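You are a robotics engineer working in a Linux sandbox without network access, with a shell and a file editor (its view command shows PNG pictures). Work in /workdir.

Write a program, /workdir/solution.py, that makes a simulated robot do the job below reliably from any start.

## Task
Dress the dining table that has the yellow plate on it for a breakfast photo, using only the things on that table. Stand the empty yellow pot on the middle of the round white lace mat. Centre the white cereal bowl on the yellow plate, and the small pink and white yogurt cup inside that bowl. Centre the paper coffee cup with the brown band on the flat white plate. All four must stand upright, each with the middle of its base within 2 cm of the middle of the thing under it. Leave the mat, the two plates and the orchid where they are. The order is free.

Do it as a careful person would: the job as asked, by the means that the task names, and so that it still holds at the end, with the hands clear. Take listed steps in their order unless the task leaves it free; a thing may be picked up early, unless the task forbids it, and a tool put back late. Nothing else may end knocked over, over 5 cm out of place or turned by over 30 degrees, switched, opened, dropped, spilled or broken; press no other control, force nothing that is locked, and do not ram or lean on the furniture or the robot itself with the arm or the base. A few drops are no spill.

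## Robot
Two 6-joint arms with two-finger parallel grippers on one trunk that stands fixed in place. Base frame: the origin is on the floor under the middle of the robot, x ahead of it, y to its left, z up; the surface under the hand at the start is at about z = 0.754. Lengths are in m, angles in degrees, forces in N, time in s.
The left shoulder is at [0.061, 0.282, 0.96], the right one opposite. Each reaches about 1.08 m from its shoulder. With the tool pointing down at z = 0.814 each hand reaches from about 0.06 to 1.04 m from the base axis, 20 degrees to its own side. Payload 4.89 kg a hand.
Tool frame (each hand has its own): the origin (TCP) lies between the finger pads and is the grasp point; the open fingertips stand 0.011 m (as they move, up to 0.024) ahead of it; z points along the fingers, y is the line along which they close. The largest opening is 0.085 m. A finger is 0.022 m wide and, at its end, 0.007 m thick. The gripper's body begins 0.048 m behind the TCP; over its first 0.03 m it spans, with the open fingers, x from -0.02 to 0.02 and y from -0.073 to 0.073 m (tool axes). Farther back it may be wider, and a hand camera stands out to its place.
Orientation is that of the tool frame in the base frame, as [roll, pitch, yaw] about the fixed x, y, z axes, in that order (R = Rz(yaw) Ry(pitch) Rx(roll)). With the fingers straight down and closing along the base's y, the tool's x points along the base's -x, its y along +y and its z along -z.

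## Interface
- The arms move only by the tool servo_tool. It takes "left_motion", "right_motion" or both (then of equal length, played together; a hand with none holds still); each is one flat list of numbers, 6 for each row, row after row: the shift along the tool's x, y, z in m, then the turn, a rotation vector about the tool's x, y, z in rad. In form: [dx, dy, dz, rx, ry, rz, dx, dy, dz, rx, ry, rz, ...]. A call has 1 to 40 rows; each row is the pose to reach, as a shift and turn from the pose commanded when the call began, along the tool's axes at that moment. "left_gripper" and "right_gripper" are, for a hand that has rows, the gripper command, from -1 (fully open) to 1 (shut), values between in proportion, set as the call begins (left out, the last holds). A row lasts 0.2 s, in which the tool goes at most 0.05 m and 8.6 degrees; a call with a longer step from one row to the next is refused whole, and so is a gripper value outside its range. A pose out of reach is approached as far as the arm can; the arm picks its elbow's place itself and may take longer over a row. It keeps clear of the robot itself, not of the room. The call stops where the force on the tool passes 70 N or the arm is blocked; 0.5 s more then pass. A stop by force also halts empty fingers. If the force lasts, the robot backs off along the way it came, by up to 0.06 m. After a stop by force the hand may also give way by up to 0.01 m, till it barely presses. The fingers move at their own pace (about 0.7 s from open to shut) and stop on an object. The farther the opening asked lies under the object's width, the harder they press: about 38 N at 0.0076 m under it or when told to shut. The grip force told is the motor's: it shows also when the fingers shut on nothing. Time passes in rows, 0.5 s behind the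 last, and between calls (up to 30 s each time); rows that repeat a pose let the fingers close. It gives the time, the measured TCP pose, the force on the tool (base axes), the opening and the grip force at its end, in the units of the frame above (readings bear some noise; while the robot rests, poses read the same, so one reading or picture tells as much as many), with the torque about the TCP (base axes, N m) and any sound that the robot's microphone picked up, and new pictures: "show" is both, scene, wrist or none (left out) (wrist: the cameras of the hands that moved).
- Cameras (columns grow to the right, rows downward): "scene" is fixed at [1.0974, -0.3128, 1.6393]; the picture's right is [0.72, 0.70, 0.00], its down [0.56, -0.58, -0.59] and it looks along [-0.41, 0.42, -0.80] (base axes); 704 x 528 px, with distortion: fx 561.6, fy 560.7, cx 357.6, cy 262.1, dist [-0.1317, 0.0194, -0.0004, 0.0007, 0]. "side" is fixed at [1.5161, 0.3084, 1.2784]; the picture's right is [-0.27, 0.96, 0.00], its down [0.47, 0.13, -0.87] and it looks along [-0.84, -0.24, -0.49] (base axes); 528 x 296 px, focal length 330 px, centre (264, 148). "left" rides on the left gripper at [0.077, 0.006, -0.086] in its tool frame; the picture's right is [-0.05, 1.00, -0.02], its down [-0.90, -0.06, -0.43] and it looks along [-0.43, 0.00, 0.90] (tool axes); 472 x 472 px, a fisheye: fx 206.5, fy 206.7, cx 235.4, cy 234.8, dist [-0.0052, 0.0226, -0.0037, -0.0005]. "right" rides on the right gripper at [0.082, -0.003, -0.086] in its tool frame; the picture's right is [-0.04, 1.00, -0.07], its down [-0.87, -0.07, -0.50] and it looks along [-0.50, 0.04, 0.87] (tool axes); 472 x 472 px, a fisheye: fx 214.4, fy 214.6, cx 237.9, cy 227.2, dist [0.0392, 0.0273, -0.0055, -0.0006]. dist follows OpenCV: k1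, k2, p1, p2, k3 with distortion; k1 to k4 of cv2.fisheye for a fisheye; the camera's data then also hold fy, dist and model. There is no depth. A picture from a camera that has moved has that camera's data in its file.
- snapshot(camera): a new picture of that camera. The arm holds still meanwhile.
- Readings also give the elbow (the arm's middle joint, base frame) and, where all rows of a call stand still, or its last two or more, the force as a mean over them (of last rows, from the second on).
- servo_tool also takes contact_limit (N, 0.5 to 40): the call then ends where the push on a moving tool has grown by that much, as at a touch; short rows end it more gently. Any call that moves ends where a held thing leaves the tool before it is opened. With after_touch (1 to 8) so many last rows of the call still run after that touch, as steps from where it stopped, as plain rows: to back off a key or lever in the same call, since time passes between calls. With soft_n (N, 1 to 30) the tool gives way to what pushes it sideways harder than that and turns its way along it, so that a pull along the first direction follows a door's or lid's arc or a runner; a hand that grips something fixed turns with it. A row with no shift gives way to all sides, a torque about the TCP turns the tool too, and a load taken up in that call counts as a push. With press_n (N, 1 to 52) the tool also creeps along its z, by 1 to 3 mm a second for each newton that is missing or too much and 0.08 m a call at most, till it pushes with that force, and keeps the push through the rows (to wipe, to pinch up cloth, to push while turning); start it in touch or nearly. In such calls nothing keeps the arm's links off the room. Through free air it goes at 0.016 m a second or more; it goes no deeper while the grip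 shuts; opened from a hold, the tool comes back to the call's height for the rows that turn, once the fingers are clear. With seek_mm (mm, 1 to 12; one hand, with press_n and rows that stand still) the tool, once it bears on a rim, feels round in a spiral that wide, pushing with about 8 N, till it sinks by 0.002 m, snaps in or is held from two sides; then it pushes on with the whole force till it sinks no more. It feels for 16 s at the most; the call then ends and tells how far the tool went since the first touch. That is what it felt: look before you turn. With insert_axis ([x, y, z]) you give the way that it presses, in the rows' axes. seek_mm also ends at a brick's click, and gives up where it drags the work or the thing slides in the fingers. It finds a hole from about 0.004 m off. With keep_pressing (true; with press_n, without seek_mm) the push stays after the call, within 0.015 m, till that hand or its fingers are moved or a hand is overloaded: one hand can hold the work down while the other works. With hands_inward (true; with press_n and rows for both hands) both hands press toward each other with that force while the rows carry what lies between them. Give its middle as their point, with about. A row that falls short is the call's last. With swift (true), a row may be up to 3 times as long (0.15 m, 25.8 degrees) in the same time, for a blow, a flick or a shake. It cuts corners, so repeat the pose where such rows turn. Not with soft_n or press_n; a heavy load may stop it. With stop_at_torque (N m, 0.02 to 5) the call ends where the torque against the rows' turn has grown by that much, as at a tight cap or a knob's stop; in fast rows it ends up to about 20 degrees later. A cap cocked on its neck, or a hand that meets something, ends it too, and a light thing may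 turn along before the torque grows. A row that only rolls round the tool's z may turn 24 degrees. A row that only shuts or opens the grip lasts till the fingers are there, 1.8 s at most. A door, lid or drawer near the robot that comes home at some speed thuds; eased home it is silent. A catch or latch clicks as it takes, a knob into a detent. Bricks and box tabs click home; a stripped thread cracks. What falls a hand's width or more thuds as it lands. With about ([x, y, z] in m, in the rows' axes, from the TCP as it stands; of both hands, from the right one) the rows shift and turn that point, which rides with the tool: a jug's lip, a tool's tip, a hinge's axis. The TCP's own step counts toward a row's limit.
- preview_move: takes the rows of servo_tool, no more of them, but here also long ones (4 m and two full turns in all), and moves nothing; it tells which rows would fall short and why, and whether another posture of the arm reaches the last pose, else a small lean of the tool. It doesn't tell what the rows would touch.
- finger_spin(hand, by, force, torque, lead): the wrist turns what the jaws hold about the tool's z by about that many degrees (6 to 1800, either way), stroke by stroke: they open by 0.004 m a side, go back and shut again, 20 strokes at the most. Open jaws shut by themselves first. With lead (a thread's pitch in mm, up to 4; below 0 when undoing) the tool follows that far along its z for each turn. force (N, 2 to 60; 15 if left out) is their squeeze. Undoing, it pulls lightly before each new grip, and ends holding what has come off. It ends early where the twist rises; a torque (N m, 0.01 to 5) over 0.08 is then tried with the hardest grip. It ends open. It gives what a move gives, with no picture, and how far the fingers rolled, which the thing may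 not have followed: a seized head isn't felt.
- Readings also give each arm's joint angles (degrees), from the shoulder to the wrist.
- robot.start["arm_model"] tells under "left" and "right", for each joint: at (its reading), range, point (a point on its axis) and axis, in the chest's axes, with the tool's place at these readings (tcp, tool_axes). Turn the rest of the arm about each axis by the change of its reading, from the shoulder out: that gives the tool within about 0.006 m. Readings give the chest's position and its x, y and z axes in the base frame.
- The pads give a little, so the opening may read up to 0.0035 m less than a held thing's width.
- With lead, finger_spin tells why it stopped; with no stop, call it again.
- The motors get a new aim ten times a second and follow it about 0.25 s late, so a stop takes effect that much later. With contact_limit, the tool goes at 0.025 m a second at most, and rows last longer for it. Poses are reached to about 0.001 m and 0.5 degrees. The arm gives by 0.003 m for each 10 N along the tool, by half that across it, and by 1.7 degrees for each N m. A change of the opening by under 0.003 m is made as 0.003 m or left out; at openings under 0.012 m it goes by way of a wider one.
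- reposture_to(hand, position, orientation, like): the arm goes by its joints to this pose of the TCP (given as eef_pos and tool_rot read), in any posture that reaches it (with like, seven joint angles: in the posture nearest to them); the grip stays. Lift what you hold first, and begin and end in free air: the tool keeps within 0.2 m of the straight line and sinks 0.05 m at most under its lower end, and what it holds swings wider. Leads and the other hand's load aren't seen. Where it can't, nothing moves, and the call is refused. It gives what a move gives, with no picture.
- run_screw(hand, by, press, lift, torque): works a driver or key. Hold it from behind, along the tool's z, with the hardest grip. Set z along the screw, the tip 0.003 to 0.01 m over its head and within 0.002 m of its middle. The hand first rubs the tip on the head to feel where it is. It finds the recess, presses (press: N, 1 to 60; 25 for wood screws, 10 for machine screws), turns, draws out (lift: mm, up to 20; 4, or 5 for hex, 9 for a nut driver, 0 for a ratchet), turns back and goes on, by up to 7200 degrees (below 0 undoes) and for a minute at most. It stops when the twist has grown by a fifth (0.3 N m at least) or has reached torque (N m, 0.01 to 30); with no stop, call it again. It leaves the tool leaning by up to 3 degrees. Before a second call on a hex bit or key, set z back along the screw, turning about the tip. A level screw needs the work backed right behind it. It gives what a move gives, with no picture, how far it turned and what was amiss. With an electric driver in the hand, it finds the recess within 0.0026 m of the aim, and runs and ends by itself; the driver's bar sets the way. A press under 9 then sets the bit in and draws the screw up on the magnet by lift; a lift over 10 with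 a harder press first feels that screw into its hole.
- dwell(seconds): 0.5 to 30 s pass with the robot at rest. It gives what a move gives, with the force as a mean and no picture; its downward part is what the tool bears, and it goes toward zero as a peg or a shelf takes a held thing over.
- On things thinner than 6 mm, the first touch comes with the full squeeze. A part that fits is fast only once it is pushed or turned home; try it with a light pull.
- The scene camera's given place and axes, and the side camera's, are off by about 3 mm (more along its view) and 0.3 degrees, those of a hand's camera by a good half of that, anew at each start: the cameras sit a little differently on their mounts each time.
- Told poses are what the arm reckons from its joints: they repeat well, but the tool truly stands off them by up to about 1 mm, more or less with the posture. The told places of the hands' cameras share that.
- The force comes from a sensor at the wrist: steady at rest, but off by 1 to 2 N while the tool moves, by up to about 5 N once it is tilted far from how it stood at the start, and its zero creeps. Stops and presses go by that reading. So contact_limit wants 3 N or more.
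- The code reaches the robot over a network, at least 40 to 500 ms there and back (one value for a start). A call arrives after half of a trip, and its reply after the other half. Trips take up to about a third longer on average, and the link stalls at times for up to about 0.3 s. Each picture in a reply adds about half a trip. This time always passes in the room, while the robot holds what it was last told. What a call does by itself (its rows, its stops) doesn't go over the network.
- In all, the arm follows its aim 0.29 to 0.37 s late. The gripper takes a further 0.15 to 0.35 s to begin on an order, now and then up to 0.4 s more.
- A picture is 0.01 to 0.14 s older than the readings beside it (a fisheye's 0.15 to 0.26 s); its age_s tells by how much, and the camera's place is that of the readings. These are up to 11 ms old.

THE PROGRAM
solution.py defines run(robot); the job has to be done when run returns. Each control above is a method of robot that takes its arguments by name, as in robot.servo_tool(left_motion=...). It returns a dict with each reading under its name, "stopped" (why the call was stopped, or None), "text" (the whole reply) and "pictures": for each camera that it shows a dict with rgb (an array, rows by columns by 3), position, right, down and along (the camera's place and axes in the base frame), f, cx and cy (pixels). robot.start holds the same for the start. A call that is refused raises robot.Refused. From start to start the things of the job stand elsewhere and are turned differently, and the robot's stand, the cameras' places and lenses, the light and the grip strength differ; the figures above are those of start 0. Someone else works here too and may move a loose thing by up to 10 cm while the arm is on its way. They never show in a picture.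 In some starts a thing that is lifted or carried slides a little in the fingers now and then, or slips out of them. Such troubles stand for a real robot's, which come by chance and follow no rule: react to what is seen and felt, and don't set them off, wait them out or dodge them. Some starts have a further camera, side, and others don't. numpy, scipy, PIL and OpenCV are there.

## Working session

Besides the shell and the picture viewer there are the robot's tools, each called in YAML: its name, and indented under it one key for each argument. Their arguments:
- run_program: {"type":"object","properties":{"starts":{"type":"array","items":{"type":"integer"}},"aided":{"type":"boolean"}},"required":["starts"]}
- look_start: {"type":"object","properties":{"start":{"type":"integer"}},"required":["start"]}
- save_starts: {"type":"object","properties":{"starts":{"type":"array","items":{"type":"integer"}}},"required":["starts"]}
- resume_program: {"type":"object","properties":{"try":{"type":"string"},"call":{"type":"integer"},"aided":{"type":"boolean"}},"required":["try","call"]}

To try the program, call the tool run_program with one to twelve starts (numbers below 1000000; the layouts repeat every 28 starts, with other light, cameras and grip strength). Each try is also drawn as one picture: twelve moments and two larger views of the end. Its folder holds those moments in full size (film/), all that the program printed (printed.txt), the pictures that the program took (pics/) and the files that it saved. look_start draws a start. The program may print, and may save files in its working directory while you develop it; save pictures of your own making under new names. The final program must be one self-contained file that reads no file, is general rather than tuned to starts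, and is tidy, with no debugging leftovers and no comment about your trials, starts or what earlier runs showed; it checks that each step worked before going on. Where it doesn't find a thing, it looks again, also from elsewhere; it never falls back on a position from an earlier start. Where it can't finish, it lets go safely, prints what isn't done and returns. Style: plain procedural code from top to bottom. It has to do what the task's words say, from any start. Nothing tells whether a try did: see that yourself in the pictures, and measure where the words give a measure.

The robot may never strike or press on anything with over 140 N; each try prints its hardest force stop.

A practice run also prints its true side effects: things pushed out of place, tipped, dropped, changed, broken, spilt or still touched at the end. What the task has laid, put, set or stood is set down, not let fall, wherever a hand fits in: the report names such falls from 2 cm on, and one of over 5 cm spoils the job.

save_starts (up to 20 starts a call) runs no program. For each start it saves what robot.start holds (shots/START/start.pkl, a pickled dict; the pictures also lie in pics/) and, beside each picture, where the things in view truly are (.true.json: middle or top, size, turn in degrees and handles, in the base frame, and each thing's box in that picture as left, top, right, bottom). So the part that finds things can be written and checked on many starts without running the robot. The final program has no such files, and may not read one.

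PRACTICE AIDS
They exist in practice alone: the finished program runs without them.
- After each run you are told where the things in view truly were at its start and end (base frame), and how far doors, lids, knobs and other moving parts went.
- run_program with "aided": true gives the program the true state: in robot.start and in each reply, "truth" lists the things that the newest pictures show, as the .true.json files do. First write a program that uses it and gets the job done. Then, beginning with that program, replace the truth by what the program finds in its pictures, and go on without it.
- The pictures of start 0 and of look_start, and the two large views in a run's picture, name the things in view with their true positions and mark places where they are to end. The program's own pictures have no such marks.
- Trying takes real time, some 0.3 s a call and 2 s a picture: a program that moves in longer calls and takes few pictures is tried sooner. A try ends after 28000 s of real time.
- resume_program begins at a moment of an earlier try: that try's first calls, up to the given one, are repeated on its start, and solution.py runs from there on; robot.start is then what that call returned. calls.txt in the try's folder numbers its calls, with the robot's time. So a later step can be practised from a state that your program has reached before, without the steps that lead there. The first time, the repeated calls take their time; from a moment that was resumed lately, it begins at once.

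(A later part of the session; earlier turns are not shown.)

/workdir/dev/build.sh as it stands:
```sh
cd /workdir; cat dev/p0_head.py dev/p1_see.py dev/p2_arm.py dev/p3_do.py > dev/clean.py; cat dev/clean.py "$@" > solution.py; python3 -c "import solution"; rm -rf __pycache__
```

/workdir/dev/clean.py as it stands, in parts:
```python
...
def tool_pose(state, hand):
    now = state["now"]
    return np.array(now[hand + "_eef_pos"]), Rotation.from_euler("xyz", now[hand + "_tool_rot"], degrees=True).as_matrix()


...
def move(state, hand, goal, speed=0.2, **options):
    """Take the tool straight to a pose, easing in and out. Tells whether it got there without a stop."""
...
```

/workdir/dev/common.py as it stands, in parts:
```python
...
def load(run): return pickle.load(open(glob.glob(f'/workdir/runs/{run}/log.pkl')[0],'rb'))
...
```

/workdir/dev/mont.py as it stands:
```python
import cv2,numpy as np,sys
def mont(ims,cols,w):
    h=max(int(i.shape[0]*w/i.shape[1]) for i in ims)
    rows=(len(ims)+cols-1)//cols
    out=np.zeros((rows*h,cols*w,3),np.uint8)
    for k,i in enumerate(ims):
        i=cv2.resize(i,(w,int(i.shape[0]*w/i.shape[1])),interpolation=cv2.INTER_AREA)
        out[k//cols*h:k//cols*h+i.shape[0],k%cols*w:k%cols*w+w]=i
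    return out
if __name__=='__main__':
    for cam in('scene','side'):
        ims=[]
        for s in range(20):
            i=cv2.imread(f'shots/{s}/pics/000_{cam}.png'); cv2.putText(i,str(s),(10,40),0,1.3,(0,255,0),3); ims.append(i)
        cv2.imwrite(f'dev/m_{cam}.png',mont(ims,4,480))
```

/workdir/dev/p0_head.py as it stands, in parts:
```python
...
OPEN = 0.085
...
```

```bash
cd /workdir; for d in runs/007* runs/008*; do echo -n "$d: "; awk '/^\*\* yogurt l/{f=1} /^\*\* pot [lr]/{f=0} f' $d/trace.txt | awk '/fingers/ && $3<0.08{printf "%s>%s/%s(Fz%s ", $3*1000,$4*1000,$5,$8} /move/{for(i=1;i<=NF;i++) if($i=="op" && $(i+1)<0.08) printf "%s ", $(i+2)} END{print ""}'; done; echo; awk '/^\*\* yogurt l/{f++} /^\*\* pot [lr]/{f=9} f==1' runs/008_start7/trace.txt | cut -c1-170 | grep -v '^look';  echo; awk '/^\*\* yogurt l/{f++} /^\*\* pot [lr]/{f=9} f==1' runs/008_start14/trace.txt | cut -c1-170 | tail -22
```

```text
runs/007_start1: 70.7>71.4/0.0(Fz0.9] 67.6>68.6/1.4(Fz1.2] 64.5>67.1/12.9(Fz4.5] 12.2 12.9 12.5 11.8 11.7 
runs/007_start16: 70.2>70.4/0.0(Fz-1.0] 67.1>68.4/4.1(Fz0.0] 64>66.9/16.3(Fz1.6] 15.9 16.8 16.5 16.3 16.0 
runs/007_start30: 70.1>70.5/0.0(Fz0.1] 67>67.2/0.0(Fz0.1] 63.9>69.7/0.1(Fz0.0] 60.8>63.2/8.0(Fz0.2] 7.5 7.5 7.4 7.5 6.7 
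runs/007_start4: 69.6>70.4/0.1(Fz1.1] 66.5>67.2/0.1(Fz1.1] 63.4>65.6/8.6(Fz2.5] 8.3 8.7 8.3 8.5 8.5 
runs/008_start10: 69.9>70/0.6(Fz0.3] 66.8>67.2/1.4(Fz0.7] 63.7>66/15.6(Fz1.8] 14.9 14.8 14.7 14.7 15.0 
runs/008_start11: 70.2>70.6/0.1(Fz-0.2] 67.1>67.5/1.3(Fz0.0] 64>66.3/12.4(Fz2.7] 11.4 11.3 11.7 11.9 11.7 
runs/008_start12: 69.5>69.8/0.1(Fz0.4] 66.4>66.7/0.1(Fz-0.3] 63.3>63.2/0.0(Fz0.1] 60.2>62/10.9(Fz1.5] 10.3 10.5 10.0 9.8 10.1 
runs/008_start13: 70>70/0.1(Fz0.1] 66.9>67.2/0.7(Fz0.1] 63.8>65.2/11.8(Fz2.1] 11.0 10.6 12.3 11.6 11.0 
runs/008_start14: 69.8>70.4/0.0(Fz0.3] 66.7>67.2/0.1(Fz0.3] 63.6>72.8/2.0(Fz0.3] 60.5>64/32.1(Fz2.9] 31.0 31.2 28.7 28.1 27.7 28.1 28.0 28.0 70>70.4/0.0(Fz1.2] 66.9>67.2/0.0(Fz0.8] 63.8>64.4/0.2(Fz1.1] 60.7>61.6/5.8(Fz1.3] 57.6>60.1/21.1(Fz2.6] 19.9 19.7 20.0 20.1 19.7 19.8 19.7 19.7 69.2>69.2/0.1(Fz1.3] 66.1>66.4/0.0(Fz1.2] 63>63.1/0.0(Fz1.4] 59.9>60.1/0.1(Fz-0.3] 56.8>60.3/0.1(Fz0.7] 53.7>55.6/14.9(Fz1.4] 14.9 15.3 15.0 14.2 15.0 
runs/008_start2: 70>69.9/0.0(Fz0.0] 66.9>67.3/0.5(Fz-0.4] 63.8>64.7/8.9(Fz1.0] 70>70.5/0.0(Fz0.5] 66.9>67.3/0.5(Fz0.9] 63.8>64.7/9.1(Fz2.4] 69.8>69.9/0.0(Fz0.5] 66.7>67.3/1.0(Fz0.6] 63.6>64.7/12.4(Fz1.8] 11.8 11.8 12.2 11.7 12.0 
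runs/008_start3: 70.3>70.3/0.0(Fz0.7] 67.2>67.3/0.0(Fz0.6] 64.1>65.7/3.2(Fz0.5] 61>64.7/10.3(Fz0.7] 10.1 10.3 10.7 10.6 9.9 
runs/008_start5: 69.8>70.4/0.1(Fz-0.4] 66.7>68.4/5.6(Fz0.0] 63.6>67.2/12.4(Fz1.0] 12.3 12.3 11.9 12.4 12.4 
runs/008_start6: 70.1>70.3/0.0(Fz0.2] 67>67.5/0.5(Fz0.5] 63.9>66.5/2.8(Fz0.5] 60.8>65.5/10.3(Fz3.4] 9.8 10.1 9.6 10.3 9.8 9.9 
runs/008_start7: 71>71.2/0.1(Fz0.3] 67.9>68.8/2.3(Fz0.8] 64.8>65.2/0.1(Fz0.3] 61.7>62/0.0(Fz0.1] 58.6>60/14.8(Fz2.6] 14.9 14.4 14.9 14.3 15.1 
runs/008_start8: 69.9>70.3/0.1(Fz-1.7] 66.8>67.2/0.0(Fz-1.5] 63.7>65.9/0.2(Fz-1.2] 60.6>62.8/6.0(Fz-1.5] 57.5>61.1/25.5(Fz-0.9] 25.9 25.3 24.9 24.8 25.2 
runs/008_start9: 70.4>70.7/0.1(Fz0.0] 67.3>68.1/0.1(Fz-0.1] 64.2>66.2/11.4(Fz1.7] 10.8 11.4 11.2 11.1 11.2 

** yogurt l (75, -10, 0)
  fingers left 0.085 0.0852 0.0 [0.4, -0.7, -1.6] 
  move left True t 52.5 [0.927 0.29  0.957] err [ 0. -1.  0.] F [0.0, -0.6, -0.1] op 0.0852 0.0 
    yell:0.93(-5,2,-4) whit:0.88(-6,0,-4) mat:0.93(-4,-1,-3) bowl:0.83(-5,1,-4) pot:0.78(-4,-3,-2) cup:0.92(-8,-2,-4) yogu:0.85(-4,2,-2)
  move left True t 55.7 [0.924 0.293 0.869] err [-0. -1. -0.] F [0.3, -0.4, 0.3] op 0.0852 0.1 
** look 8 off cup:0.92(-9,-1,-4)
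    yell:0.91(-4,2,-3) whit:0.87(-3,-1,-3) mat:0.92(-4,-1,-3) bowl:0.82(-4,1,-3) pot:0.77(-4,-2,-2) cup:0.92(-9,-1,-4) yogu:0.87(-4,2,-2)
  move left True t 60.5 [0.934 0.29  0.811] err [1. 1. 0.] F [0.3, -0.4, 0.4] op 0.0852 0.0 
** look 9 off cup:-1.00(-9,-1,-4)
    yell:-1.00(-4,2,-3) whit:-1.00(-3,-1,-3) mat:-1.00(-4,-1,-3) bowl:-1.00(-4,1,-3) pot:-1.00(-4,-2,-2) cup:-1.00(-9,-1,-4) yogu:0.88(-4,2,-1)
  fingers left 0.071 0.0712 0.1 [0.2, -0.5, 0.3] 
  fingers left 0.0679 0.0688 2.3 [0.3, -0.3, 0.8] 
  fingers left 0.0648 0.0652 0.1 [0.4, 0.1, 0.3] stopped in row 3 (left hand): the held thing left the tool; the commanded pose is now the measured one
  fingers left 0.0617 0.062 0.0 [0.5, 0.0, 0.1] stopped in row 3 (left hand): the held thing left the tool; the commanded pose is now the measured one
  fingers left 0.0586 0.06 14.8 [0.0, -0.3, 2.6] 
  move left True t 71.9 [0.934 0.291 0.83 ] err [ 0. -0. -1.] F [0.5, -0.3, -1.4] op 0.06 14.9 
** look 10 off cup:0.90(-9,-1,-4)
    yell:0.90(-4,2,-4) whit:0.87(-3,-1,-3) mat:0.92(-3,-1,-3) bowl:0.78(-4,0,-3) pot:0.77(-5,-2,-2) cup:0.90(-9,-1,-4) yogu:0.72(-3,1,-2)
  move left True t 75.0 [0.934 0.291 0.88 ] err [-0.  0. -0.] F [0.2, -0.5, -1.1] op 0.06 14.4 
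  move left True t 78.8 [0.809 0.131 0.88 ] err [ 0.  0. -0.] F [0.4, 0.3, -0.7] op 0.06 14.9 
** look 11 off cup:0.92(-9,-2,-4)
    yell:0.91(-3,3,-3) whit:0.89(-5,2,-3) mat:0.89(-3,-1,-3) bowl:0.83(-3,2,-3) pot:0.80(-5,-1,-2) cup:0.92(-9,-2,-4) yogu:0.76(-3,1,-1)
  move left True t 81.3 [0.81  0.133 0.88 ] err [-1.  0.  0.] F [0.1, 0.1, -1.1] op 0.06 14.3 
  move left False t 85.8 [0.81  0.133 0.808] err [ 1.  0. 12.] F [0.4, -0.4, 0.7] op 0.06 15.1 stopped in row 20 (left hand): the force on the tool changed by as much as 
  fingers left 0.085 0.0848 0.0 [0.0, -0.4, 0.5] 
  move left True t 90.3 [0.8   0.136 0.879] err [ 0. -0. -0.] F [0.2, -0.5, -0.3] op 0.0848 0.0 
  move left True t 92.1 [0.8   0.136 0.957] err [1. 0. 1.] F [0.2, -0.2, -0.6] op 0.0848 0.1 
** look 12 off cup:0.92(-9,-1,-4)
    yell:0.89(-4,3,-4) whit:0.90(-5,2,-3) mat:0.88(-4,-0,-3) bowl:0.87(-3,2,-4) pot:0.83(-5,-1,-2) cup:0.92(-9,-1,-4) yogu:0.78(-4,2,-3)

  fingers left 0.0636 0.0728 2.0 [0.3, -0.3, 0.3] stopped in row 3 (left hand): the held thing left the tool; the commanded pose is now the measured one
  fingers left 0.0605 0.064 32.1 [-0.7, -0.6, 2.9] 
  move left True t 75.5 [0.546 0.804 0.834] err [-0.  0. -1.] F [0.4, -0.3, -1.0] op 0.064 31.0 
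look 10 ['left']
    yell:0.91(2,-1,-1) whit:0.87(1,-3,-1) mat:0.92(3,-2,-0) bowl:0.94(2,-1,-1) pot:0.71(1,-4,-0) cup:0.91(-1,-5,-2) yogu:0.86(2,-1,-0)
  move left True t 78.9 [0.546 0.804 0.885] err [ 1.  0. -0.] F [0.5, -0.1, -1.9] op 0.064 31.2 
  move left True t 82.7 [0.552 0.607 0.885] err [-1. -0. -0.] F [-0.3, 1.1, -0.7] op 0.0636 28.7 
look 11 ['left']
** look 11 off pot:0.77(-285,303,7)
** look 11 pot moved [-0.286  0.307]
    yell:0.93(3,-1,-2) whit:0.86(2,-1,-1) mat:0.93(2,-2,-0) bowl:0.87(3,-1,-2) pot:0.77(-285,303,7) cup:0.92(-0,-6,-2) yogu:0.86(2,-1,0)
  move left True t 86.5 [0.552 0.606 0.953] err [0. 0. 0.] F [0.1, -0.3, -1.7] op 0.0636 28.1 
  move left True t 90.3 [0.546 0.804 0.953] err [-0. -0.  0.] F [0.6, -0.9, -1.6] op 0.0631 27.7 
  move left True t 96.1 [0.546 0.804 0.88 ] err [-0.  0.  0.] F [0.6, -1.0, -0.1] op 0.0631 28.1 
  move left False t 100.8 [0.546 0.804 0.806] err [ 0.  0. 12.] F [0.3, -0.2, 1.4] op 0.0631 28.0 stopped in row 20 (left hand): the force on the tool changed by as much 
  move left False t 100.8 [0.546 0.804 0.806] err [ 0.  0. 12.] F [0.3, -0.2, 1.4] op 0.0631 28.0 stopped in row 20 (left hand): the force on the tool changed by as much 
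  fingers left 0.085 0.0853 0.1 [0.3, -0.5, 0.8] 
  move left True t 105.0 [0.546 0.804 0.878] err [-0. -0.  0.] F [0.4, -0.3, -0.3] op 0.0853 0.1 
  move left True t 107.0 [0.546 0.804 0.962] err [ 0.  0. -0.] F [0.3, 0.0, -1.1] op 0.0853 0.0 
look 12 ['left']
** look 12 pot moved [ 0.285 -0.307]
    yell:0.94(2,-2,-1) whit:0.86(1,-2,-1) mat:0.93(2,-2,-0) bowl:0.94(2,-2,-1) pot:0.71(-0,-4,-2) cup:0.91(-1,-5,-2) yogu:0.86(2,-2,-1)
```

```bash
cd /workdir; for d in 008_start2 008_start12 008_start14 007_start30 008_start8; do echo $d; awk '/^\*\* yogurt l/{f++} /^\*\* pot [lr]/{f=9} f==1 || (f==2&&FILENAME~/start8/)' runs/$d/trace.txt | grep -E "fingers left 0.0[567]|yell:-1" | sed 's/.*yogu:/   yogu:/' | cut -c1-130; done; grep -n -B2 -A6 "left the tool" runs/008_start7/calls.txt | cut -c1-300 | head -20; python3 - <<'E'
import sys; sys.path.insert(0,'dev')
from common import *
from mont import mont
ims=[]
for r in('008_start7','008_start12','008_start14','008_start11'):
    L=load(r)
    for k in(9,10,12):
        print(r,k,L[k]['truth']['yogurt'])
        i=cv2.imdecode(L[k]['pics']['left']['png'],1)[...,::-1]
        i=i[190:400,110:370] if k<12 else i[140:280,150:324]
        ims.append(cv2.resize(i,(416,336),interpolation=cv2.INTER_CUBIC))
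cv2.imwrite('dev/v.png',mont(ims,3,416))
E
```

```text
008_start2
   yogu:0.77(1,-1,2)
  fingers left 0.07 0.0699 0.0 [1.0, 0.0, 0.0] 
  fingers left 0.0669 0.0673 0.5 [0.7, 0.7, -0.4] 
  fingers left 0.0638 0.0647 8.9 [0.9, 0.0, 1.0] 
008_start12
   yogu:0.89(1,1,-1)
  fingers left 0.0695 0.0698 0.1 [0.1, -0.3, 0.4] 
  fingers left 0.0664 0.0667 0.1 [0.0, -0.6, -0.3] stopped in row 3 (left hand): the held thing left the tool; the commanded pose 
  fingers left 0.0633 0.0632 0.0 [-0.3, 0.0, 0.1] stopped in row 3 (left hand): the held thing left the tool; the commanded pose i
  fingers left 0.0602 0.062 10.9 [-0.3, -0.1, 1.5] 
008_start14
   yogu:0.85(2,-1,-0)
  fingers left 0.0698 0.0704 0.0 [1.0, -0.5, 0.3] 
  fingers left 0.0667 0.0672 0.1 [0.7, -0.4, 0.3] 
  fingers left 0.0636 0.0728 2.0 [0.3, -0.3, 0.3] stopped in row 3 (left hand): the held thing left the tool; the commanded pose i
  fingers left 0.0605 0.064 32.1 [-0.7, -0.6, 2.9] 
007_start30
   yogu:0.86(-1,-0,2)
  fingers left 0.0701 0.0705 0.0 [0.0, -0.2, 0.1] 
  fingers left 0.067 0.0672 0.0 [-0.4, -0.1, 0.1] 
  fingers left 0.0639 0.0697 0.1 [-0.2, -0.4, 0.0] 
  fingers left 0.0608 0.0632 8.0 [-0.1, -0.1, 0.2] 
008_start8
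   yogu:0.89(2,-0,-3)
  fingers left 0.0699 0.0703 0.1 [-0.1, -1.1, -1.7] 
  fingers left 0.0668 0.0672 0.0 [-0.1, -0.9, -1.5] 
  fingers left 0.0637 0.0659 0.2 [0.0, -0.2, -1.2] stopped in row 3 (left hand): the held thing left the tool; the commanded pose 
  fingers left 0.0606 0.0628 6.0 [0.5, -0.9, -1.5] stopped in row 3 (left hand): the held thing left the tool; the commanded pose 
  fingers left 0.0575 0.0611 25.5 [0.0, -1.0, -0.9] 
008_start7 9 {'name': 'yogurt cup', 'centre': [0.938, 0.288, 0.79], 'size': [0.07, 0.067, 0.062], 'yaw': -180.0, 'tilt': 0, 'foot_top_z': [0.759, 0.821]}
008_start7 10 {'name': 'yogurt cup', 'centre': [0.939, 0.29, 0.808], 'size': [0.07, 0.067, 0.062], 'yaw': 180.0, 'tilt': 0, 'foot_top_z': [0.777, 0.839]}
008_start7 12 {'name': 'yogurt cup', 'centre': [0.815, 0.132, 0.798], 'size': [0.07, 0.067, 0.062], 'yaw': 180.0, 'tilt': 0, 'foot_top_z': [0.767, 0.829]}
008_start12 9 {'name': 'yogurt cup', 'centre': [0.919, 0.258, 0.78], 'size': [0.07, 0.067, 0.062], 'yaw': 179.0, 'tilt': 0, 'foot_top_z': [0.749, 0.811]}
008_start12 10 {'name': 'yogurt cup', 'centre': [0.92, 0.259, 0.797], 'size': [0.07, 0.067, 0.062], 'yaw': 178.0, 'tilt': 0, 'foot_top_z': [0.766, 0.828]}
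008_start12 12 {'name': 'yogurt cup', 'centre': [0.792, 0.102, 0.788], 'size': [0.07, 0.067, 0.062], 'yaw': 178.0, 'tilt': 0, 'foot_top_z': [0.757, 0.819]}
008_start14 9 {'name': 'yogurt cup', 'centre': [0.544, 0.805, 0.794], 'size': [0.07, 0.067, 0.062], 'yaw': -139.0, 'tilt': 0, 'foot_top_z': [0.763, 0.825]}
008_start14 10 {'name': 'yogurt cup', 'centre': [0.545, 0.804, 0.811], 'size': [0.07, 0.067, 0.062], 'yaw': -138.0, 'tilt': 0, 'foot_top_z': [0.78, 0.842]}
008_start14 12 {'name': 'yogurt cup', 'centre': [0.543, 0.806, 0.794], 'size': [0.07, 0.067, 0.062], 'yaw': -135.0, 'tilt': 0, 'foot_top_z': [0.763, 0.825]}
008_start11 9 {'name': 'yogurt cup', 'centre': [0.54, 0.828, 0.794], 'size': [0.07, 0.067, 0.062], 'yaw': -142.0, 'tilt': 0, 'foot_top_z': [0.763, 0.825]}
008_start11 10 {'name': 'yogurt cup', 'centre': [0.541, 0.827, 0.811], 'size': [0.07, 0.067, 0.062], 'yaw': -141.0, 'tilt': 0, 'foot_top_z': [0.78, 0.842]}
008_start11 12 {'name': 'yogurt cup', 'centre': [0.537, 0.628, 0.802], 'size': [0.07, 0.067, 0.062], 'yaw': -141.0, 'tilt': 0, 'foot_top_z': [0.771, 0.833]}
```

View /workdir/dev/v.png

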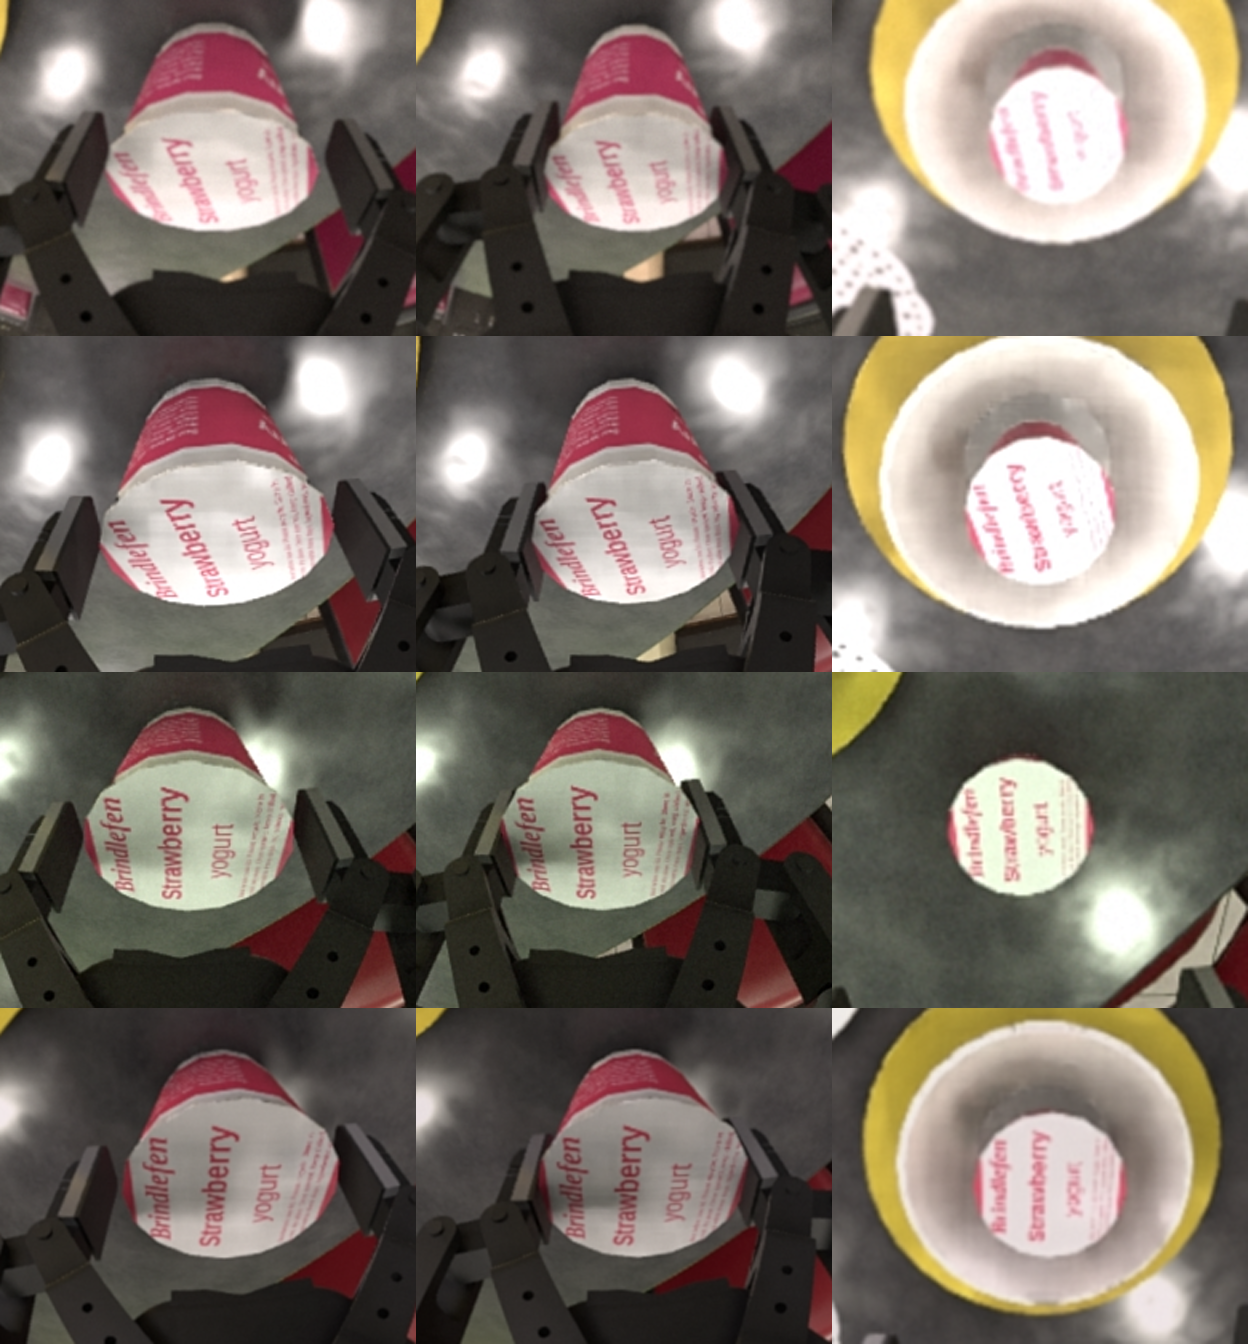

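```bash
cd /workdir; for d in 008_start7 008_start12 008_start14; do grep -n "" runs/$d/calls.txt | sed -n '42,50p' | cut -c1-150 | grep -v snapshot | head -3; done
cat > dev/x_base.py <<'E'

def mk(robot):
    return {"robot": robot, "now": robot.start, "asked": OPEN}
def fing(state,o,rows=3,hand='left'):
    r=state['now']=state['robot'].servo_tool(**{hand+'_motion':[0.]*6*rows,hand+'_gripper':1-2*o/OPEN})
    return f"{o*1000:.1f}>{r[hand+'_opening']*1000:.1f}/{r[hand+'_grip_force']}{'!' if r['stopped'] else ''}"
def wait(state,hand='left'):
    r=state['now']=state['robot'].dwell(seconds=.5)
    return f"({r[hand+'_opening']*1000:.1f}/{r[hand+'_grip_force']})"
E
cat > dev/x1.py <<'E'
def run(robot):
    s=mk(robot)
    print(s['now']['left_opening'],*[x for k in range(4) for x in (fing(s,.0635),wait(s),fing(s,.085)[:0])])
E
sh dev/build.sh dev/x_base.py dev/x1.py
```

```text
42:42 60.5 s servo_tool
46:46 63.1 s servo_tool
47:47 64.5 s servo_tool
42:42 68.2 s servo_tool
46:46 71.9 s servo_tool
47:47 74.0 s servo_tool
42:42 65.9 s servo_tool
46:46 68.7 s servo_tool
47:47 70.1 s servo_tool
```

```bash
cd /workdir; cat > dev/x1.py <<'E'
def run(robot):
    s=mk(robot); p=tool_pose(s,'left'); out=[]
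    for k in range(12):
        out+=[fing(s,.063,5),wait(s)]; fing(s,.085)
        move(s,'left',(p[0],Rotation.from_euler('z',(k+1)*4,degrees=True).as_matrix()@p[1]))
    print(*out)
E
sh dev/build.sh dev/x_base.py dev/x1.py
```

```text
(no output)
```

resume_program:
  try: "008_start7"
  call: 45

```text
start 7: the program ran to its end; ended at 143 s after 48 calls; force stops 0; side effects: left yogurt broken; the hand isn't clear of left yogurt; picture: runs/009_start7/film.png
truly, at the start (base frame, m): short crock middle [0.79, -0.284, 0.814], turned -180.0 degrees; plastic lace doily middle [0.958, -0.139, 0.76], turned -180.0 degrees; cereal bowl middle [1.057, 0.116, 0.784], turned -180.0 degrees; waffle plate middle [0.813, 0.131, 0.767], turned -180.0 degrees; yogurt cup middle [0.938, 0.288, 0.79], turned -180.0 degrees; paper coffee cup middle [0.588, -0.265, 0.814], turned -180.0 degrees; breakfast plate middle [0.664, -0.057, 0.767], turned -180.0 degrees
truly, at the end (base frame, m): short crock middle [0.79, -0.284, 0.814], turned -180.0 degrees; plastic lace doily middle [0.958, -0.139, 0.76], turned -180.0 degrees; cereal bowl middle [0.815, 0.131, 0.788], turned 173.0 degrees; waffle plate middle [0.813, 0.131, 0.767], turned -180.0 degrees; yogurt cup middle [0.938, 0.294, 0.79], turned -179.0 degrees; paper coffee cup middle [0.588, -0.265, 0.814], turned -180.0 degrees; breakfast plate middle [0.664, -0.057, 0.767], turned -180.0 degrees; dining chair middle [1.187, 0.375, 0.425], turned -41.0 degrees
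63.0>63.2/0.1! (63.2/0.0) 63.0>63.2/0.1 (63.2/0.1) 63.0>63.2/0.1 (63.2/0.5) 63.0>63.2/0.3 (63.2/0.5) 63.0>63.2/0.1 (63.2/0.2) 63.0>63.2/0.1 (63.2/0.0) 63.0>63.2/0.4 (63.2/0.3) 63.0>64.0/3.0 (64.0/3.4) 63.0>64.4/4.3 (64.4/4.2) 63.0>63.6/13.6 (63.6/12.9) 63.0>63.2/12.3 (63.2/12.2) 63.0>64.0/3.2 (64.0/2.7)
```

resume_program:
  try: "008_start12"
  call: 45

```text
start 12: the program ran to its end; ended at 156 s after 48 calls; force stops 0; side effects: left yogurt broken; the hand isn't clear of left yogurt; picture: runs/010_start12/film.png
truly, at the start (base frame, m): short crock middle [0.757, -0.31, 0.804], turned 179.0 degrees; plastic lace doily middle [0.928, -0.169, 0.749], turned 179.0 degrees; cereal bowl middle [1.034, 0.084, 0.774], turned 179.0 degrees; waffle plate middle [0.791, 0.104, 0.757], turned 179.0 degrees; yogurt cup middle [0.919, 0.258, 0.78], turned 179.0 degrees; paper coffee cup middle [0.556, -0.286, 0.803], turned 179.0 degrees; breakfast plate middle [0.637, -0.08, 0.757], turned 179.0 degrees
truly, at the end (base frame, m): short crock middle [0.757, -0.31, 0.804], turned 179.0 degrees; plastic lace doily middle [0.928, -0.169, 0.749], turned 179.0 degrees; cereal bowl middle [0.792, 0.103, 0.778], turned 177.0 degrees; waffle plate middle [0.791, 0.104, 0.757], turned 179.0 degrees; yogurt cup middle [0.921, 0.257, 0.78], turned 179.0 degrees; paper coffee cup middle [0.556, -0.286, 0.803], turned 179.0 degrees; breakfast plate middle [0.637, -0.08, 0.757], turned 179.0 degrees; dining chair middle [1.171, 0.339, 0.414], turned -42.0 degrees
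63.0>66.3/18.4 (66.3/18.6) 63.0>66.3/14.1 (65.9/13.7) 63.0>65.5/11.6 (65.5/11.6) 63.0>72.9/0.8! (67.1/2.1) 63.0>62.8/0.1 (62.8/0.1) 63.0>63.6/1.6 (63.6/1.3) 63.0>64.0/2.8 (64.0/2.5) 63.0>63.6/10.2 (63.6/9.6) 63.0>63.2/0.0! (63.2/0.2) 63.0>63.2/0.1 (63.2/0.1) 63.0>63.2/0.1 (63.2/0.1) 63.0>63.2/0.1 (63.2/0.1)
```

resume_program:
  try: "008_start14"
  call: 45

```text
start 14: the program ran to its end; ended at 149 s after 48 calls; force stops 0; side effects: the hand isn't clear of left yogurt; picture: runs/011_start14/film.png
truly, at the start (base frame, m): short crock middle [0.806, 0.275, 0.817], turned -139.0 degrees; plastic lace doily middle [0.838, 0.495, 0.763], turned -139.0 degrees; cereal bowl middle [0.746, 0.753, 0.787], turned -139.0 degrees; waffle plate middle [0.552, 0.605, 0.77], turned -139.0 degrees; yogurt cup middle [0.544, 0.805, 0.794], turned -139.0 degrees; paper coffee cup middle [0.64, 0.158, 0.817], turned -139.0 degrees; breakfast plate middle [0.562, 0.365, 0.77], turned -139.0 degrees
truly, at the end (base frame, m): short crock middle [0.806, 0.275, 0.817], turned -139.0 degrees; plastic lace doily middle [0.838, 0.495, 0.763], turned -139.0 degrees; cereal bowl middle [0.552, 0.606, 0.791], turned -145.0 degrees; waffle plate middle [0.552, 0.605, 0.77], turned -139.0 degrees; yogurt cup middle [0.546, 0.803, 0.794], turned -138.0 degrees; paper coffee cup middle [0.64, 0.158, 0.817], turned -139.0 degrees; breakfast plate middle [0.562, 0.365, 0.77], turned -139.0 degrees; dining chair middle [0.676, 1.034, 0.428], turned 0.0 degrees
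63.0>65.7/12.9 (65.7/12.5) 63.0>65.9/16.8 (65.9/16.7) 63.0>65.9/24.9 (65.9/24.2) 63.0>66.4/26.9 (66.4/26.8) 63.0>66.8/25.5 (66.8/25.6) 63.0>66.4/25.4 (66.4/25.2) 63.0>66.4/18.7 (66.4/19.1) 63.0>65.7/14.0 (65.7/14.5) 63.0>64.8/8.6 (64.8/9.6) 63.0>65.7/13.0 (65.7/13.0) 63.0>65.9/16.9 (65.9/16.7) 63.0>65.9/25.1 (65.9/25.3)
```

```bash
cd /workdir && ls dev && cat dev/build.sh && cat dev/p0_head.py dev/p1_see.py
```

```text
build.sh
clean.py
common.py
m_scene.png
m_side.png
mont.py
p0_head.py
p1_see.py
p2_arm.py
p3_do.py
p9_debug.py
show.py
t_col.py
t_find.py
t_plan.py
t_shape.py
v.png
x1.py
x_base.py
cd /workdir; cat dev/p0_head.py dev/p1_see.py dev/p2_arm.py dev/p3_do.py > dev/clean.py; cat dev/clean.py "$@" > solution.py; python3 -c "import solution"; rm -rf __pycache__
"""Dress the breakfast table: bowl on the yellow plate, yogurt in the bowl, pot on the mat, cup on the white plate.

Every thing is a round shape whose outline is fitted to the edges in the pictures of all cameras.
Open things are pinched by the rim, the yogurt is taken gently round its top, and all are set down by touch.
"""
import itertools

import cv2
import numpy as np
from scipy.spatial.transform import Rotation

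UP = np.array([0.0, 0.0, 1.0])
DOWN = np.diag([-1.0, 1.0, -1.0])  # the tool's axes with the fingers straight down

# What goes on what, in the order of work.
JOBS = {"bowl": "yellow plate", "yogurt": "bowl", "pot": "mat", "cup": "white plate"}

# Usual sizes (m), refined from the pictures. floor: height of the surface that bears another thing.
# wall: radius at the foot and under the lip, as shares of the rim's. band: colour, and its ends as shares of the height.
# rough: how far the outline strays from the model. vary: share by which the size may differ.
SHAPES = {
    "yellow plate": dict(colour="yellow", tint=0.55, radius=0.105, height=0.014, floor=0.004, rough=0.001, vary=0.02),
    "white plate": dict(colour="white", radius=0.105, height=0.014, floor=0.004, rough=0.001, vary=0.02),
    "mat": dict(colour="white", radius=0.1245, height=0.001, floor=0.001, rough=0.0025, vary=0.02),
    "bowl": dict(colour="white", radius=0.075, height=0.048, floor=0.004, rough=0.001, vary=0.02),
    "pot": dict(colour="yellow", tint=1.0, radius=0.048, height=0.115, wall=(0.84, 0.93), rough=0.001, vary=0.05),
    "cup": dict(colour="white", radius=0.0445, height=0.108, wall=(0.63, 0.97), band=("brown", 0.2, 0.745),
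                rough=0.001, vary=0.02),
    "yogurt": dict(colour="white", radius=0.035, height=0.061, wall=(0.74, 0.93), band=("pink", 0.16, 0.81),
                   rough=0.001, vary=0.02),
}

HANDS = ("left", "right")
OPEN = 0.085
# Balls (x, y, z, radius in the tool frame) that cover the palm, the flange and the hand camera.
GRIPPER_BODY = [[0, 0, -0.09, 0.041], [0, 0, -0.135, 0.043], [0, 0, -0.185, 0.045], [0.088, 0, -0.1, 0.028]]

# lean: slant of the pinched wall (degrees). out: the grasp point's share of the rim's radius. depth: its way under the rim.
GRIPS = {
    "bowl": dict(lean=32, out=0.87, depth=0.008, opening=0.035),
    "pot": dict(lean=10, out=0.88, depth=0.008, opening=0.035),
    "cup": dict(lean=8, out=0.90, depth=0.006, opening=0.035),
    "yogurt": dict(lean=0, out=0.0, depth=0.008, opening=OPEN),
}
SOFT_GRIP = 7.0  # N, enough to carry the yogurt
SEEN = 0.5  # confidence from which a thing counts as seen
CENTRED = 0.012  # m, leaves room for the cameras' error within the 2 cm asked
UPRIGHT = np.radians(8)


# ---------------------------------------------------------------- pictures

def ramp(values, zero, one):
    return np.clip((values - zero) / (one - zero), 0, 1)


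def make_view(camera, picture, balls, aim):
    """A picture with its colour maps and edge maps.

    balls are the parts of the robot that may hide things; aim is the known error of the camera's mounting (px).
    """
    rgb = cv2.GaussianBlur(picture["rgb"].astype(np.float32), (0, 0), 0.7)
    hue, saturation, high = cv2.split(cv2.cvtColor(rgb, cv2.COLOR_RGB2HSV))
    low = rgb.min(axis=2)
    yellowness = (rgb[..., :2].min(axis=2) - rgb[..., 2]) / (high + 1)
    colours = {"white": ramp(low, 90, 140) * ramp(yellowness, 0.24, 0.08) * ramp(saturation, 0.4, 0.25),
               "yellow": ramp(yellowness / (1 + (255 - high) / 100), 0.03, 0.16) * ramp(np.abs(hue - 57), 32, 22),
               "brown": ramp(saturation, 0.15, 0.35) * ramp(np.abs(hue - 24), 24, 16),
               "pink": ramp(saturation, 0.15, 0.35) * ramp(np.abs((hue + 195) % 360 - 180), 35, 20)}
    slopes = [cv2.Sobel(layer, cv2.CV_32F, 1 - k, k, scale=1 / 8) for layer in (low, high - 1.2 * low) for k in (0, 1)]
    position = np.array(picture["position"], float)
    balls = balls[np.linalg.norm(balls[:, :3] - position, axis=1) > balls[:, 3] + 0.03]
    return dict(picture, camera=camera, position=position, colours=colours, slopes=np.dstack(slopes), balls=balls,
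                aim=aim, axes=np.array([picture["right"], picture["down"], picture["along"]], float))


def project(view, points):
    """Pixels of base-frame points, and whether they lie in the picture."""
    local = (points - view["position"]) @ view["axes"].T
    aside = np.hypot(local[..., 0], local[..., 1]) + 1e-9
    rows, columns = view["rgb"].shape[:2]
    k = np.zeros(5) if view.get("dist") is None else view["dist"]
    if view.get("model") == "fisheye":
        t = np.arctan2(aside, local[..., 2])
        bent = t * np.polyval([k[3], k[2], k[1], k[0], 1], t * t)
        inside = (t < 1.4) & (bent * view["f"] < 0.48 * max(rows, columns))
    else:
        t = np.minimum(aside / np.maximum(local[..., 2], 1e-6), 1.5)
        bent = t * np.polyval([k[4], k[1], k[0], 1], t * t)
        inside = t < 1.5
    u = view["cx"] + view["aim"][0] + view["f"] * local[..., 0] * bent / aside
    v = view["cy"] + view["aim"][1] + view.get("fy", view["f"]) * local[..., 1] * bent / aside
    return np.stack([u, v], axis=-1), inside & (u > 2) & (u < columns - 3) & (v > 2) & (v < rows - 3)


def sample(image, pixels):
    """The image's values at a two-dimensional array of pixels."""
    return cv2.remap(image, pixels.astype(np.float32), None, cv2.INTER_LINEAR)


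# ---------------------------------------------------------------- shape models
# A model is a vector: the foot's x, y, z; rim radius; height; tilt about x and y.

def new_model(name, foot):
    return np.r_[foot, SHAPES[name]["radius"], SHAPES[name]["height"], 0.0, 0.0]


def model_axes(model):
    return Rotation.from_rotvec([model[5], model[6], 0]).as_matrix()


def model_points(model, marks):
    """Base-frame points of marks, which are rows of (angle, share of the radius, share of the height)."""
    angle, out, up = marks[:, :3].T
    radius = model[3] * out
    return model[:3] + np.c_[radius * np.cos(angle), radius * np.sin(angle), model[4] * up] @ model_axes(model).T


def mark_rows(*columns):
    return np.stack(np.broadcast_arrays(*columns), axis=1).astype(float)


def outline(name, model, eye):
    """Marks on the edges that face the eye, and marks on surfaces with the colour that they should show.

    An edge's row goes on with a small step along it (angle, radius, height), which has the thing's colour on its
    left as seen from the eye, and with its tint: 0 if the edge shows by whiteness, 1 if by colour.
    """
    shape = SHAPES[name]
    around = np.linspace(0, 2 * np.pi, 48 if "wall" in shape else 72, endpoint=False)
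    edges = [mark_rows(around, 1, 1, 0.01, 0, 0, shape.get("tint", 0))]
    patches = [(shape["colour"], mark_rows(around[::2], 0.9, 1))]
    if "wall" in shape:
        foot, flare = shape["wall"][0], shape["wall"][1] - shape["wall"][0]
        x, y, z = (eye - model[:3]) @ model_axes(model)
        facing = np.arctan2(y, x)
        span = np.arccos(np.clip(model[3] * (foot + flare * z / model[4]) / np.hypot(x, y), -1, 1))
        if span > 0.7:
            front = facing + np.linspace(-0.8, 0.8, 14) * span
            colour, lower, upper = shape.get("band", (shape["colour"], 0.0, 0.9))
            up = np.linspace(lower + 0.08, upper - 0.08, 8)
            for way in (1, -1):
                edges.append(mark_rows(facing + way * span, foot + flare * up, up, 0, way * flare * 0.01, way * 0.01, 1))
            if "band" in shape:
                edges.append(mark_rows(front, foot + flare * lower, lower, -0.01, 0, 0, 0))
                edges.append(mark_rows(front, foot + flare * upper, upper, 0.01, 0, 0, 0))
            else:
                edges.append(mark_rows(front, foot, 0.01, 0.01, 0, 0, 1))
            up = np.resize(up[[1, 3, 6]], len(front))
            patches.append((colour, mark_rows(front, foot + flare * up, up)))
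    return np.vstack(edges), patches


def behind_disc(eye, points, model, up, radius):
    """Whether the sight lines to points pass through a disc on a model's axis, at a share of its height."""
    axis = model_axes(model)[:, 2]
    middle = model[:3] + axis * model[4] * up
    share = (middle - eye) @ axis / ((points - eye) @ axis - 1e-12)
    return (share > 0) & (share < 0.999) & (np.linalg.norm(eye + share[:, None] * (points - eye) - middle, axis=1) < radius)


def in_sight(view, points, model, others):
    """Which points of a model are in the picture and hidden neither by its own top, other things nor the robot.

    A thing that stands inside another shows through that one's mouth.
    """
    eye = view["position"]
    clear = project(view, points)[1] & ~behind_disc(eye, points, model, 1, model[3] + 0.002)
    for other in others:
        if np.linalg.norm(model[:2] - other[:2]) < other[3] - model[3]:
            clear &= behind_disc(eye, points, other, 1, other[3] - 0.006) | ~behind_disc(eye, points, other, 1, np.inf)
            continue
        for up in np.linspace(1, 0.1, 1 + int(other[4] / 0.02)):
            clear &= ~behind_disc(eye, points, other, up, other[3] * (0.7 + 0.3 * up) + 0.003)
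    rays, balls = points - eye, view["balls"][:, :3] - eye
    share = np.clip(rays @ balls.T / (rays ** 2).sum(axis=1, keepdims=True), 0, 1)
    gaps = np.linalg.norm(share[..., None] * rays[:, None] - balls, axis=2) - view["balls"][:, 3]
    return clear & (gaps > 0).all(axis=1)


def match_edges(view, shift, name, model, others, reach):
    """Seek the picture's edges within reach (m) of the model's outline, which the camera's own error shifts (px).

    Gives for each outline point its miss (px), whether it found an edge, whether it lies white on white, its normal
    and how it moves with the model's numbers, and then the pixels per metre; or None if too little is in sight.
    """
    marks = outline(name, model, view["position"])[0]
    marks = marks[in_sight(view, model_points(model, marks), model, others)]
    if len(marks) < 15:
        return None
    points = model_points(model, marks)
    pixels = project(view, points)[0]
    along = project(view, model_points(model, marks[:, :3] + marks[:, 3:6]))[0] - pixels
    along /= np.linalg.norm(along, axis=1, keepdims=True) + 1e-12
    normal = np.c_[along[:, 1], -along[:, 0]]
    scale = view["f"] / np.linalg.norm(points - view["position"], axis=1).mean()
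    width = max(2.0, reach * scale)
    steps = np.arange(-1.5 * width, 1.5 * width + 0.25, 0.25)
    slopes = sample(view["slopes"], (pixels + shift)[:, None] + steps[:, None] * normal[:, None])
    slopes = slopes[..., :2] + marks[:, 6, None, None] * (slopes[..., 2:] - slopes[..., :2])
    strength = (slopes * normal[:, None]).sum(axis=2) - np.abs((slopes * along[:, None]).sum(axis=2))
    inner = strength[:, 1:-1]
    peaks = (inner >= strength[:, :-2]) & (inner > strength[:, 2:]) & (inner > 7)
    votes = peaks * np.sqrt(np.abs(inner)) * np.exp(-0.5 * (steps[1:-1] / width) ** 2)
    moves = [((project(view, model_points(model + 1e-4 * unit, marks))[0] - pixels) * normal).sum(axis=1) / 1e-4
             for unit in np.eye(len(model))]
    blank = sample(view["colours"]["white"], (pixels + shift + 2 * normal * [[[1]], [[-1]]])).min(axis=0) > 0.5
    return steps[1:-1][votes.argmax(axis=1)], peaks.any(axis=1), blank, normal, np.array(moves).T, scale


def colour_match(view, shift, name, model, others):
    """How well (0 to 1) the model's surfaces show their colours."""
    match = 1.0
    for colour, marks in outline(name, model, view["position"])[1]:
        points = model_points(model, marks)
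        points = points[in_sight(view, points, model, others)]
        if len(points) > 5:
            shown = sample(view["colours"][colour], (project(view, points)[0] + shift)[None])
            match = min(match, np.percentile(shown, 65))
    return match


def fit_model(views, name, guess, spread, others):
    """Fit a model to the edges in all views, keeping within about spread of the guess.

    Gives the model and, for each view that has it in sight, (view, outline points, share confirmed, camera's shift).
    """
    count = len(guess)
    model, shifts, support = guess.copy(), np.zeros((len(views), 2)), []
    for reach in (0.014, 0.012, 0.009, 0.006, 0.004, 0.004, 0.003, 0.003):
        stiffness = np.r_[1 / spread ** 2, np.ones(shifts.size)]
        rows, misses, support = [np.zeros((0, len(stiffness)))], [np.zeros(0)], []
        for k, view in enumerate(views):
            match = match_edges(view, shifts[k], name, model, others, reach)
            if match is None:
                continue
            miss, found, blank, normal, moves, scale = match
            own = slice(count + 2 * k, count + 2 * k + 2)
            mounting = np.hypot(0.003 * scale, np.radians(0.3) * view["f"])
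            stiffness[own] = (mounting * (0.6 if view["camera"] in ("left", "right") else 1.0)) ** -2
            noise = np.hypot(0.6, SHAPES[name]["rough"] * scale)
            weight = found / (2 * noise) / np.hypot(1, miss / max(noise, 0.3 * reach * scale)) ** 2
            block = np.zeros((len(miss), len(stiffness)))
            block[:, :count], block[:, own] = moves, normal
            rows.append(block * weight[:, None])
            misses.append(miss * weight)
            confirmed = found & (np.abs(miss) < 1.8 * noise)
            excused = 0.7 * np.sum(blank & ~confirmed) if "band" in SHAPES[name] else 0
            support.append((k, len(miss) - excused, confirmed.sum()))
        rows, misses = np.vstack(rows), np.concatenate(misses)
        pull = stiffness * np.r_[guess - model, -shifts.ravel()]
        step = np.linalg.solve(rows.T @ rows + np.diag(stiffness), rows.T @ misses + pull)
        model, shifts = model + step[:count], shifts + step[count:].reshape(-1, 2)
    return model, [(views[k], points, confirmed / points * colour_match(views[k], shifts[k], name, model, others), shifts[k])
                   for k, points, confirmed in support]


def confidence(support):
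    """The share of the outline in sight that the pictures confirm; a short stretch of outline counts for less."""
    return sum(points * share for _, points, share, _ in support) / (10 + sum(points for _, points, _, _ in support))


def likely_places(views, name, level):
    """Places on the table where the views show a rim of the thing's size and colour, and its band."""
    shape, cell = SHAPES[name], 0.005
    grid = np.stack(np.meshgrid(np.arange(0.2, 1.4, cell), np.arange(-1.2, 1.2, cell), [level]), axis=-1)[:, :, 0]
    span = np.arange(-30, 31) * cell
    beyond = np.hypot(*np.meshgrid(span, span)) - shape["radius"]
    outside = (beyond > 0) & (beyond < 0.015)
    signs = [(shape["colour"], 1.0, (beyond < 0) & (beyond > -0.015))]
    if "band" in shape:
        signs.append((shape["band"][0], 0.5, beyond < 0))
    score = np.zeros(grid.shape[:2])
    for colour, up, inside in signs:
        kernel = inside / inside.sum() - outside / outside.sum()
        for view in views:
            pixels, shown = project(view, grid + UP * shape["height"] * up)
            from_above = sample(view["colours"][colour], pixels) * shown
            score += np.maximum(cv2.filter2D(from_above, -1, kernel), 0) ** 1.5
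    places = []
    for _ in range(5):
        places.append(grid[np.unravel_index(score.argmax(), score.shape)])
        score[np.linalg.norm(grid - places[-1], axis=2) < 0.03] = -1
    return places
```

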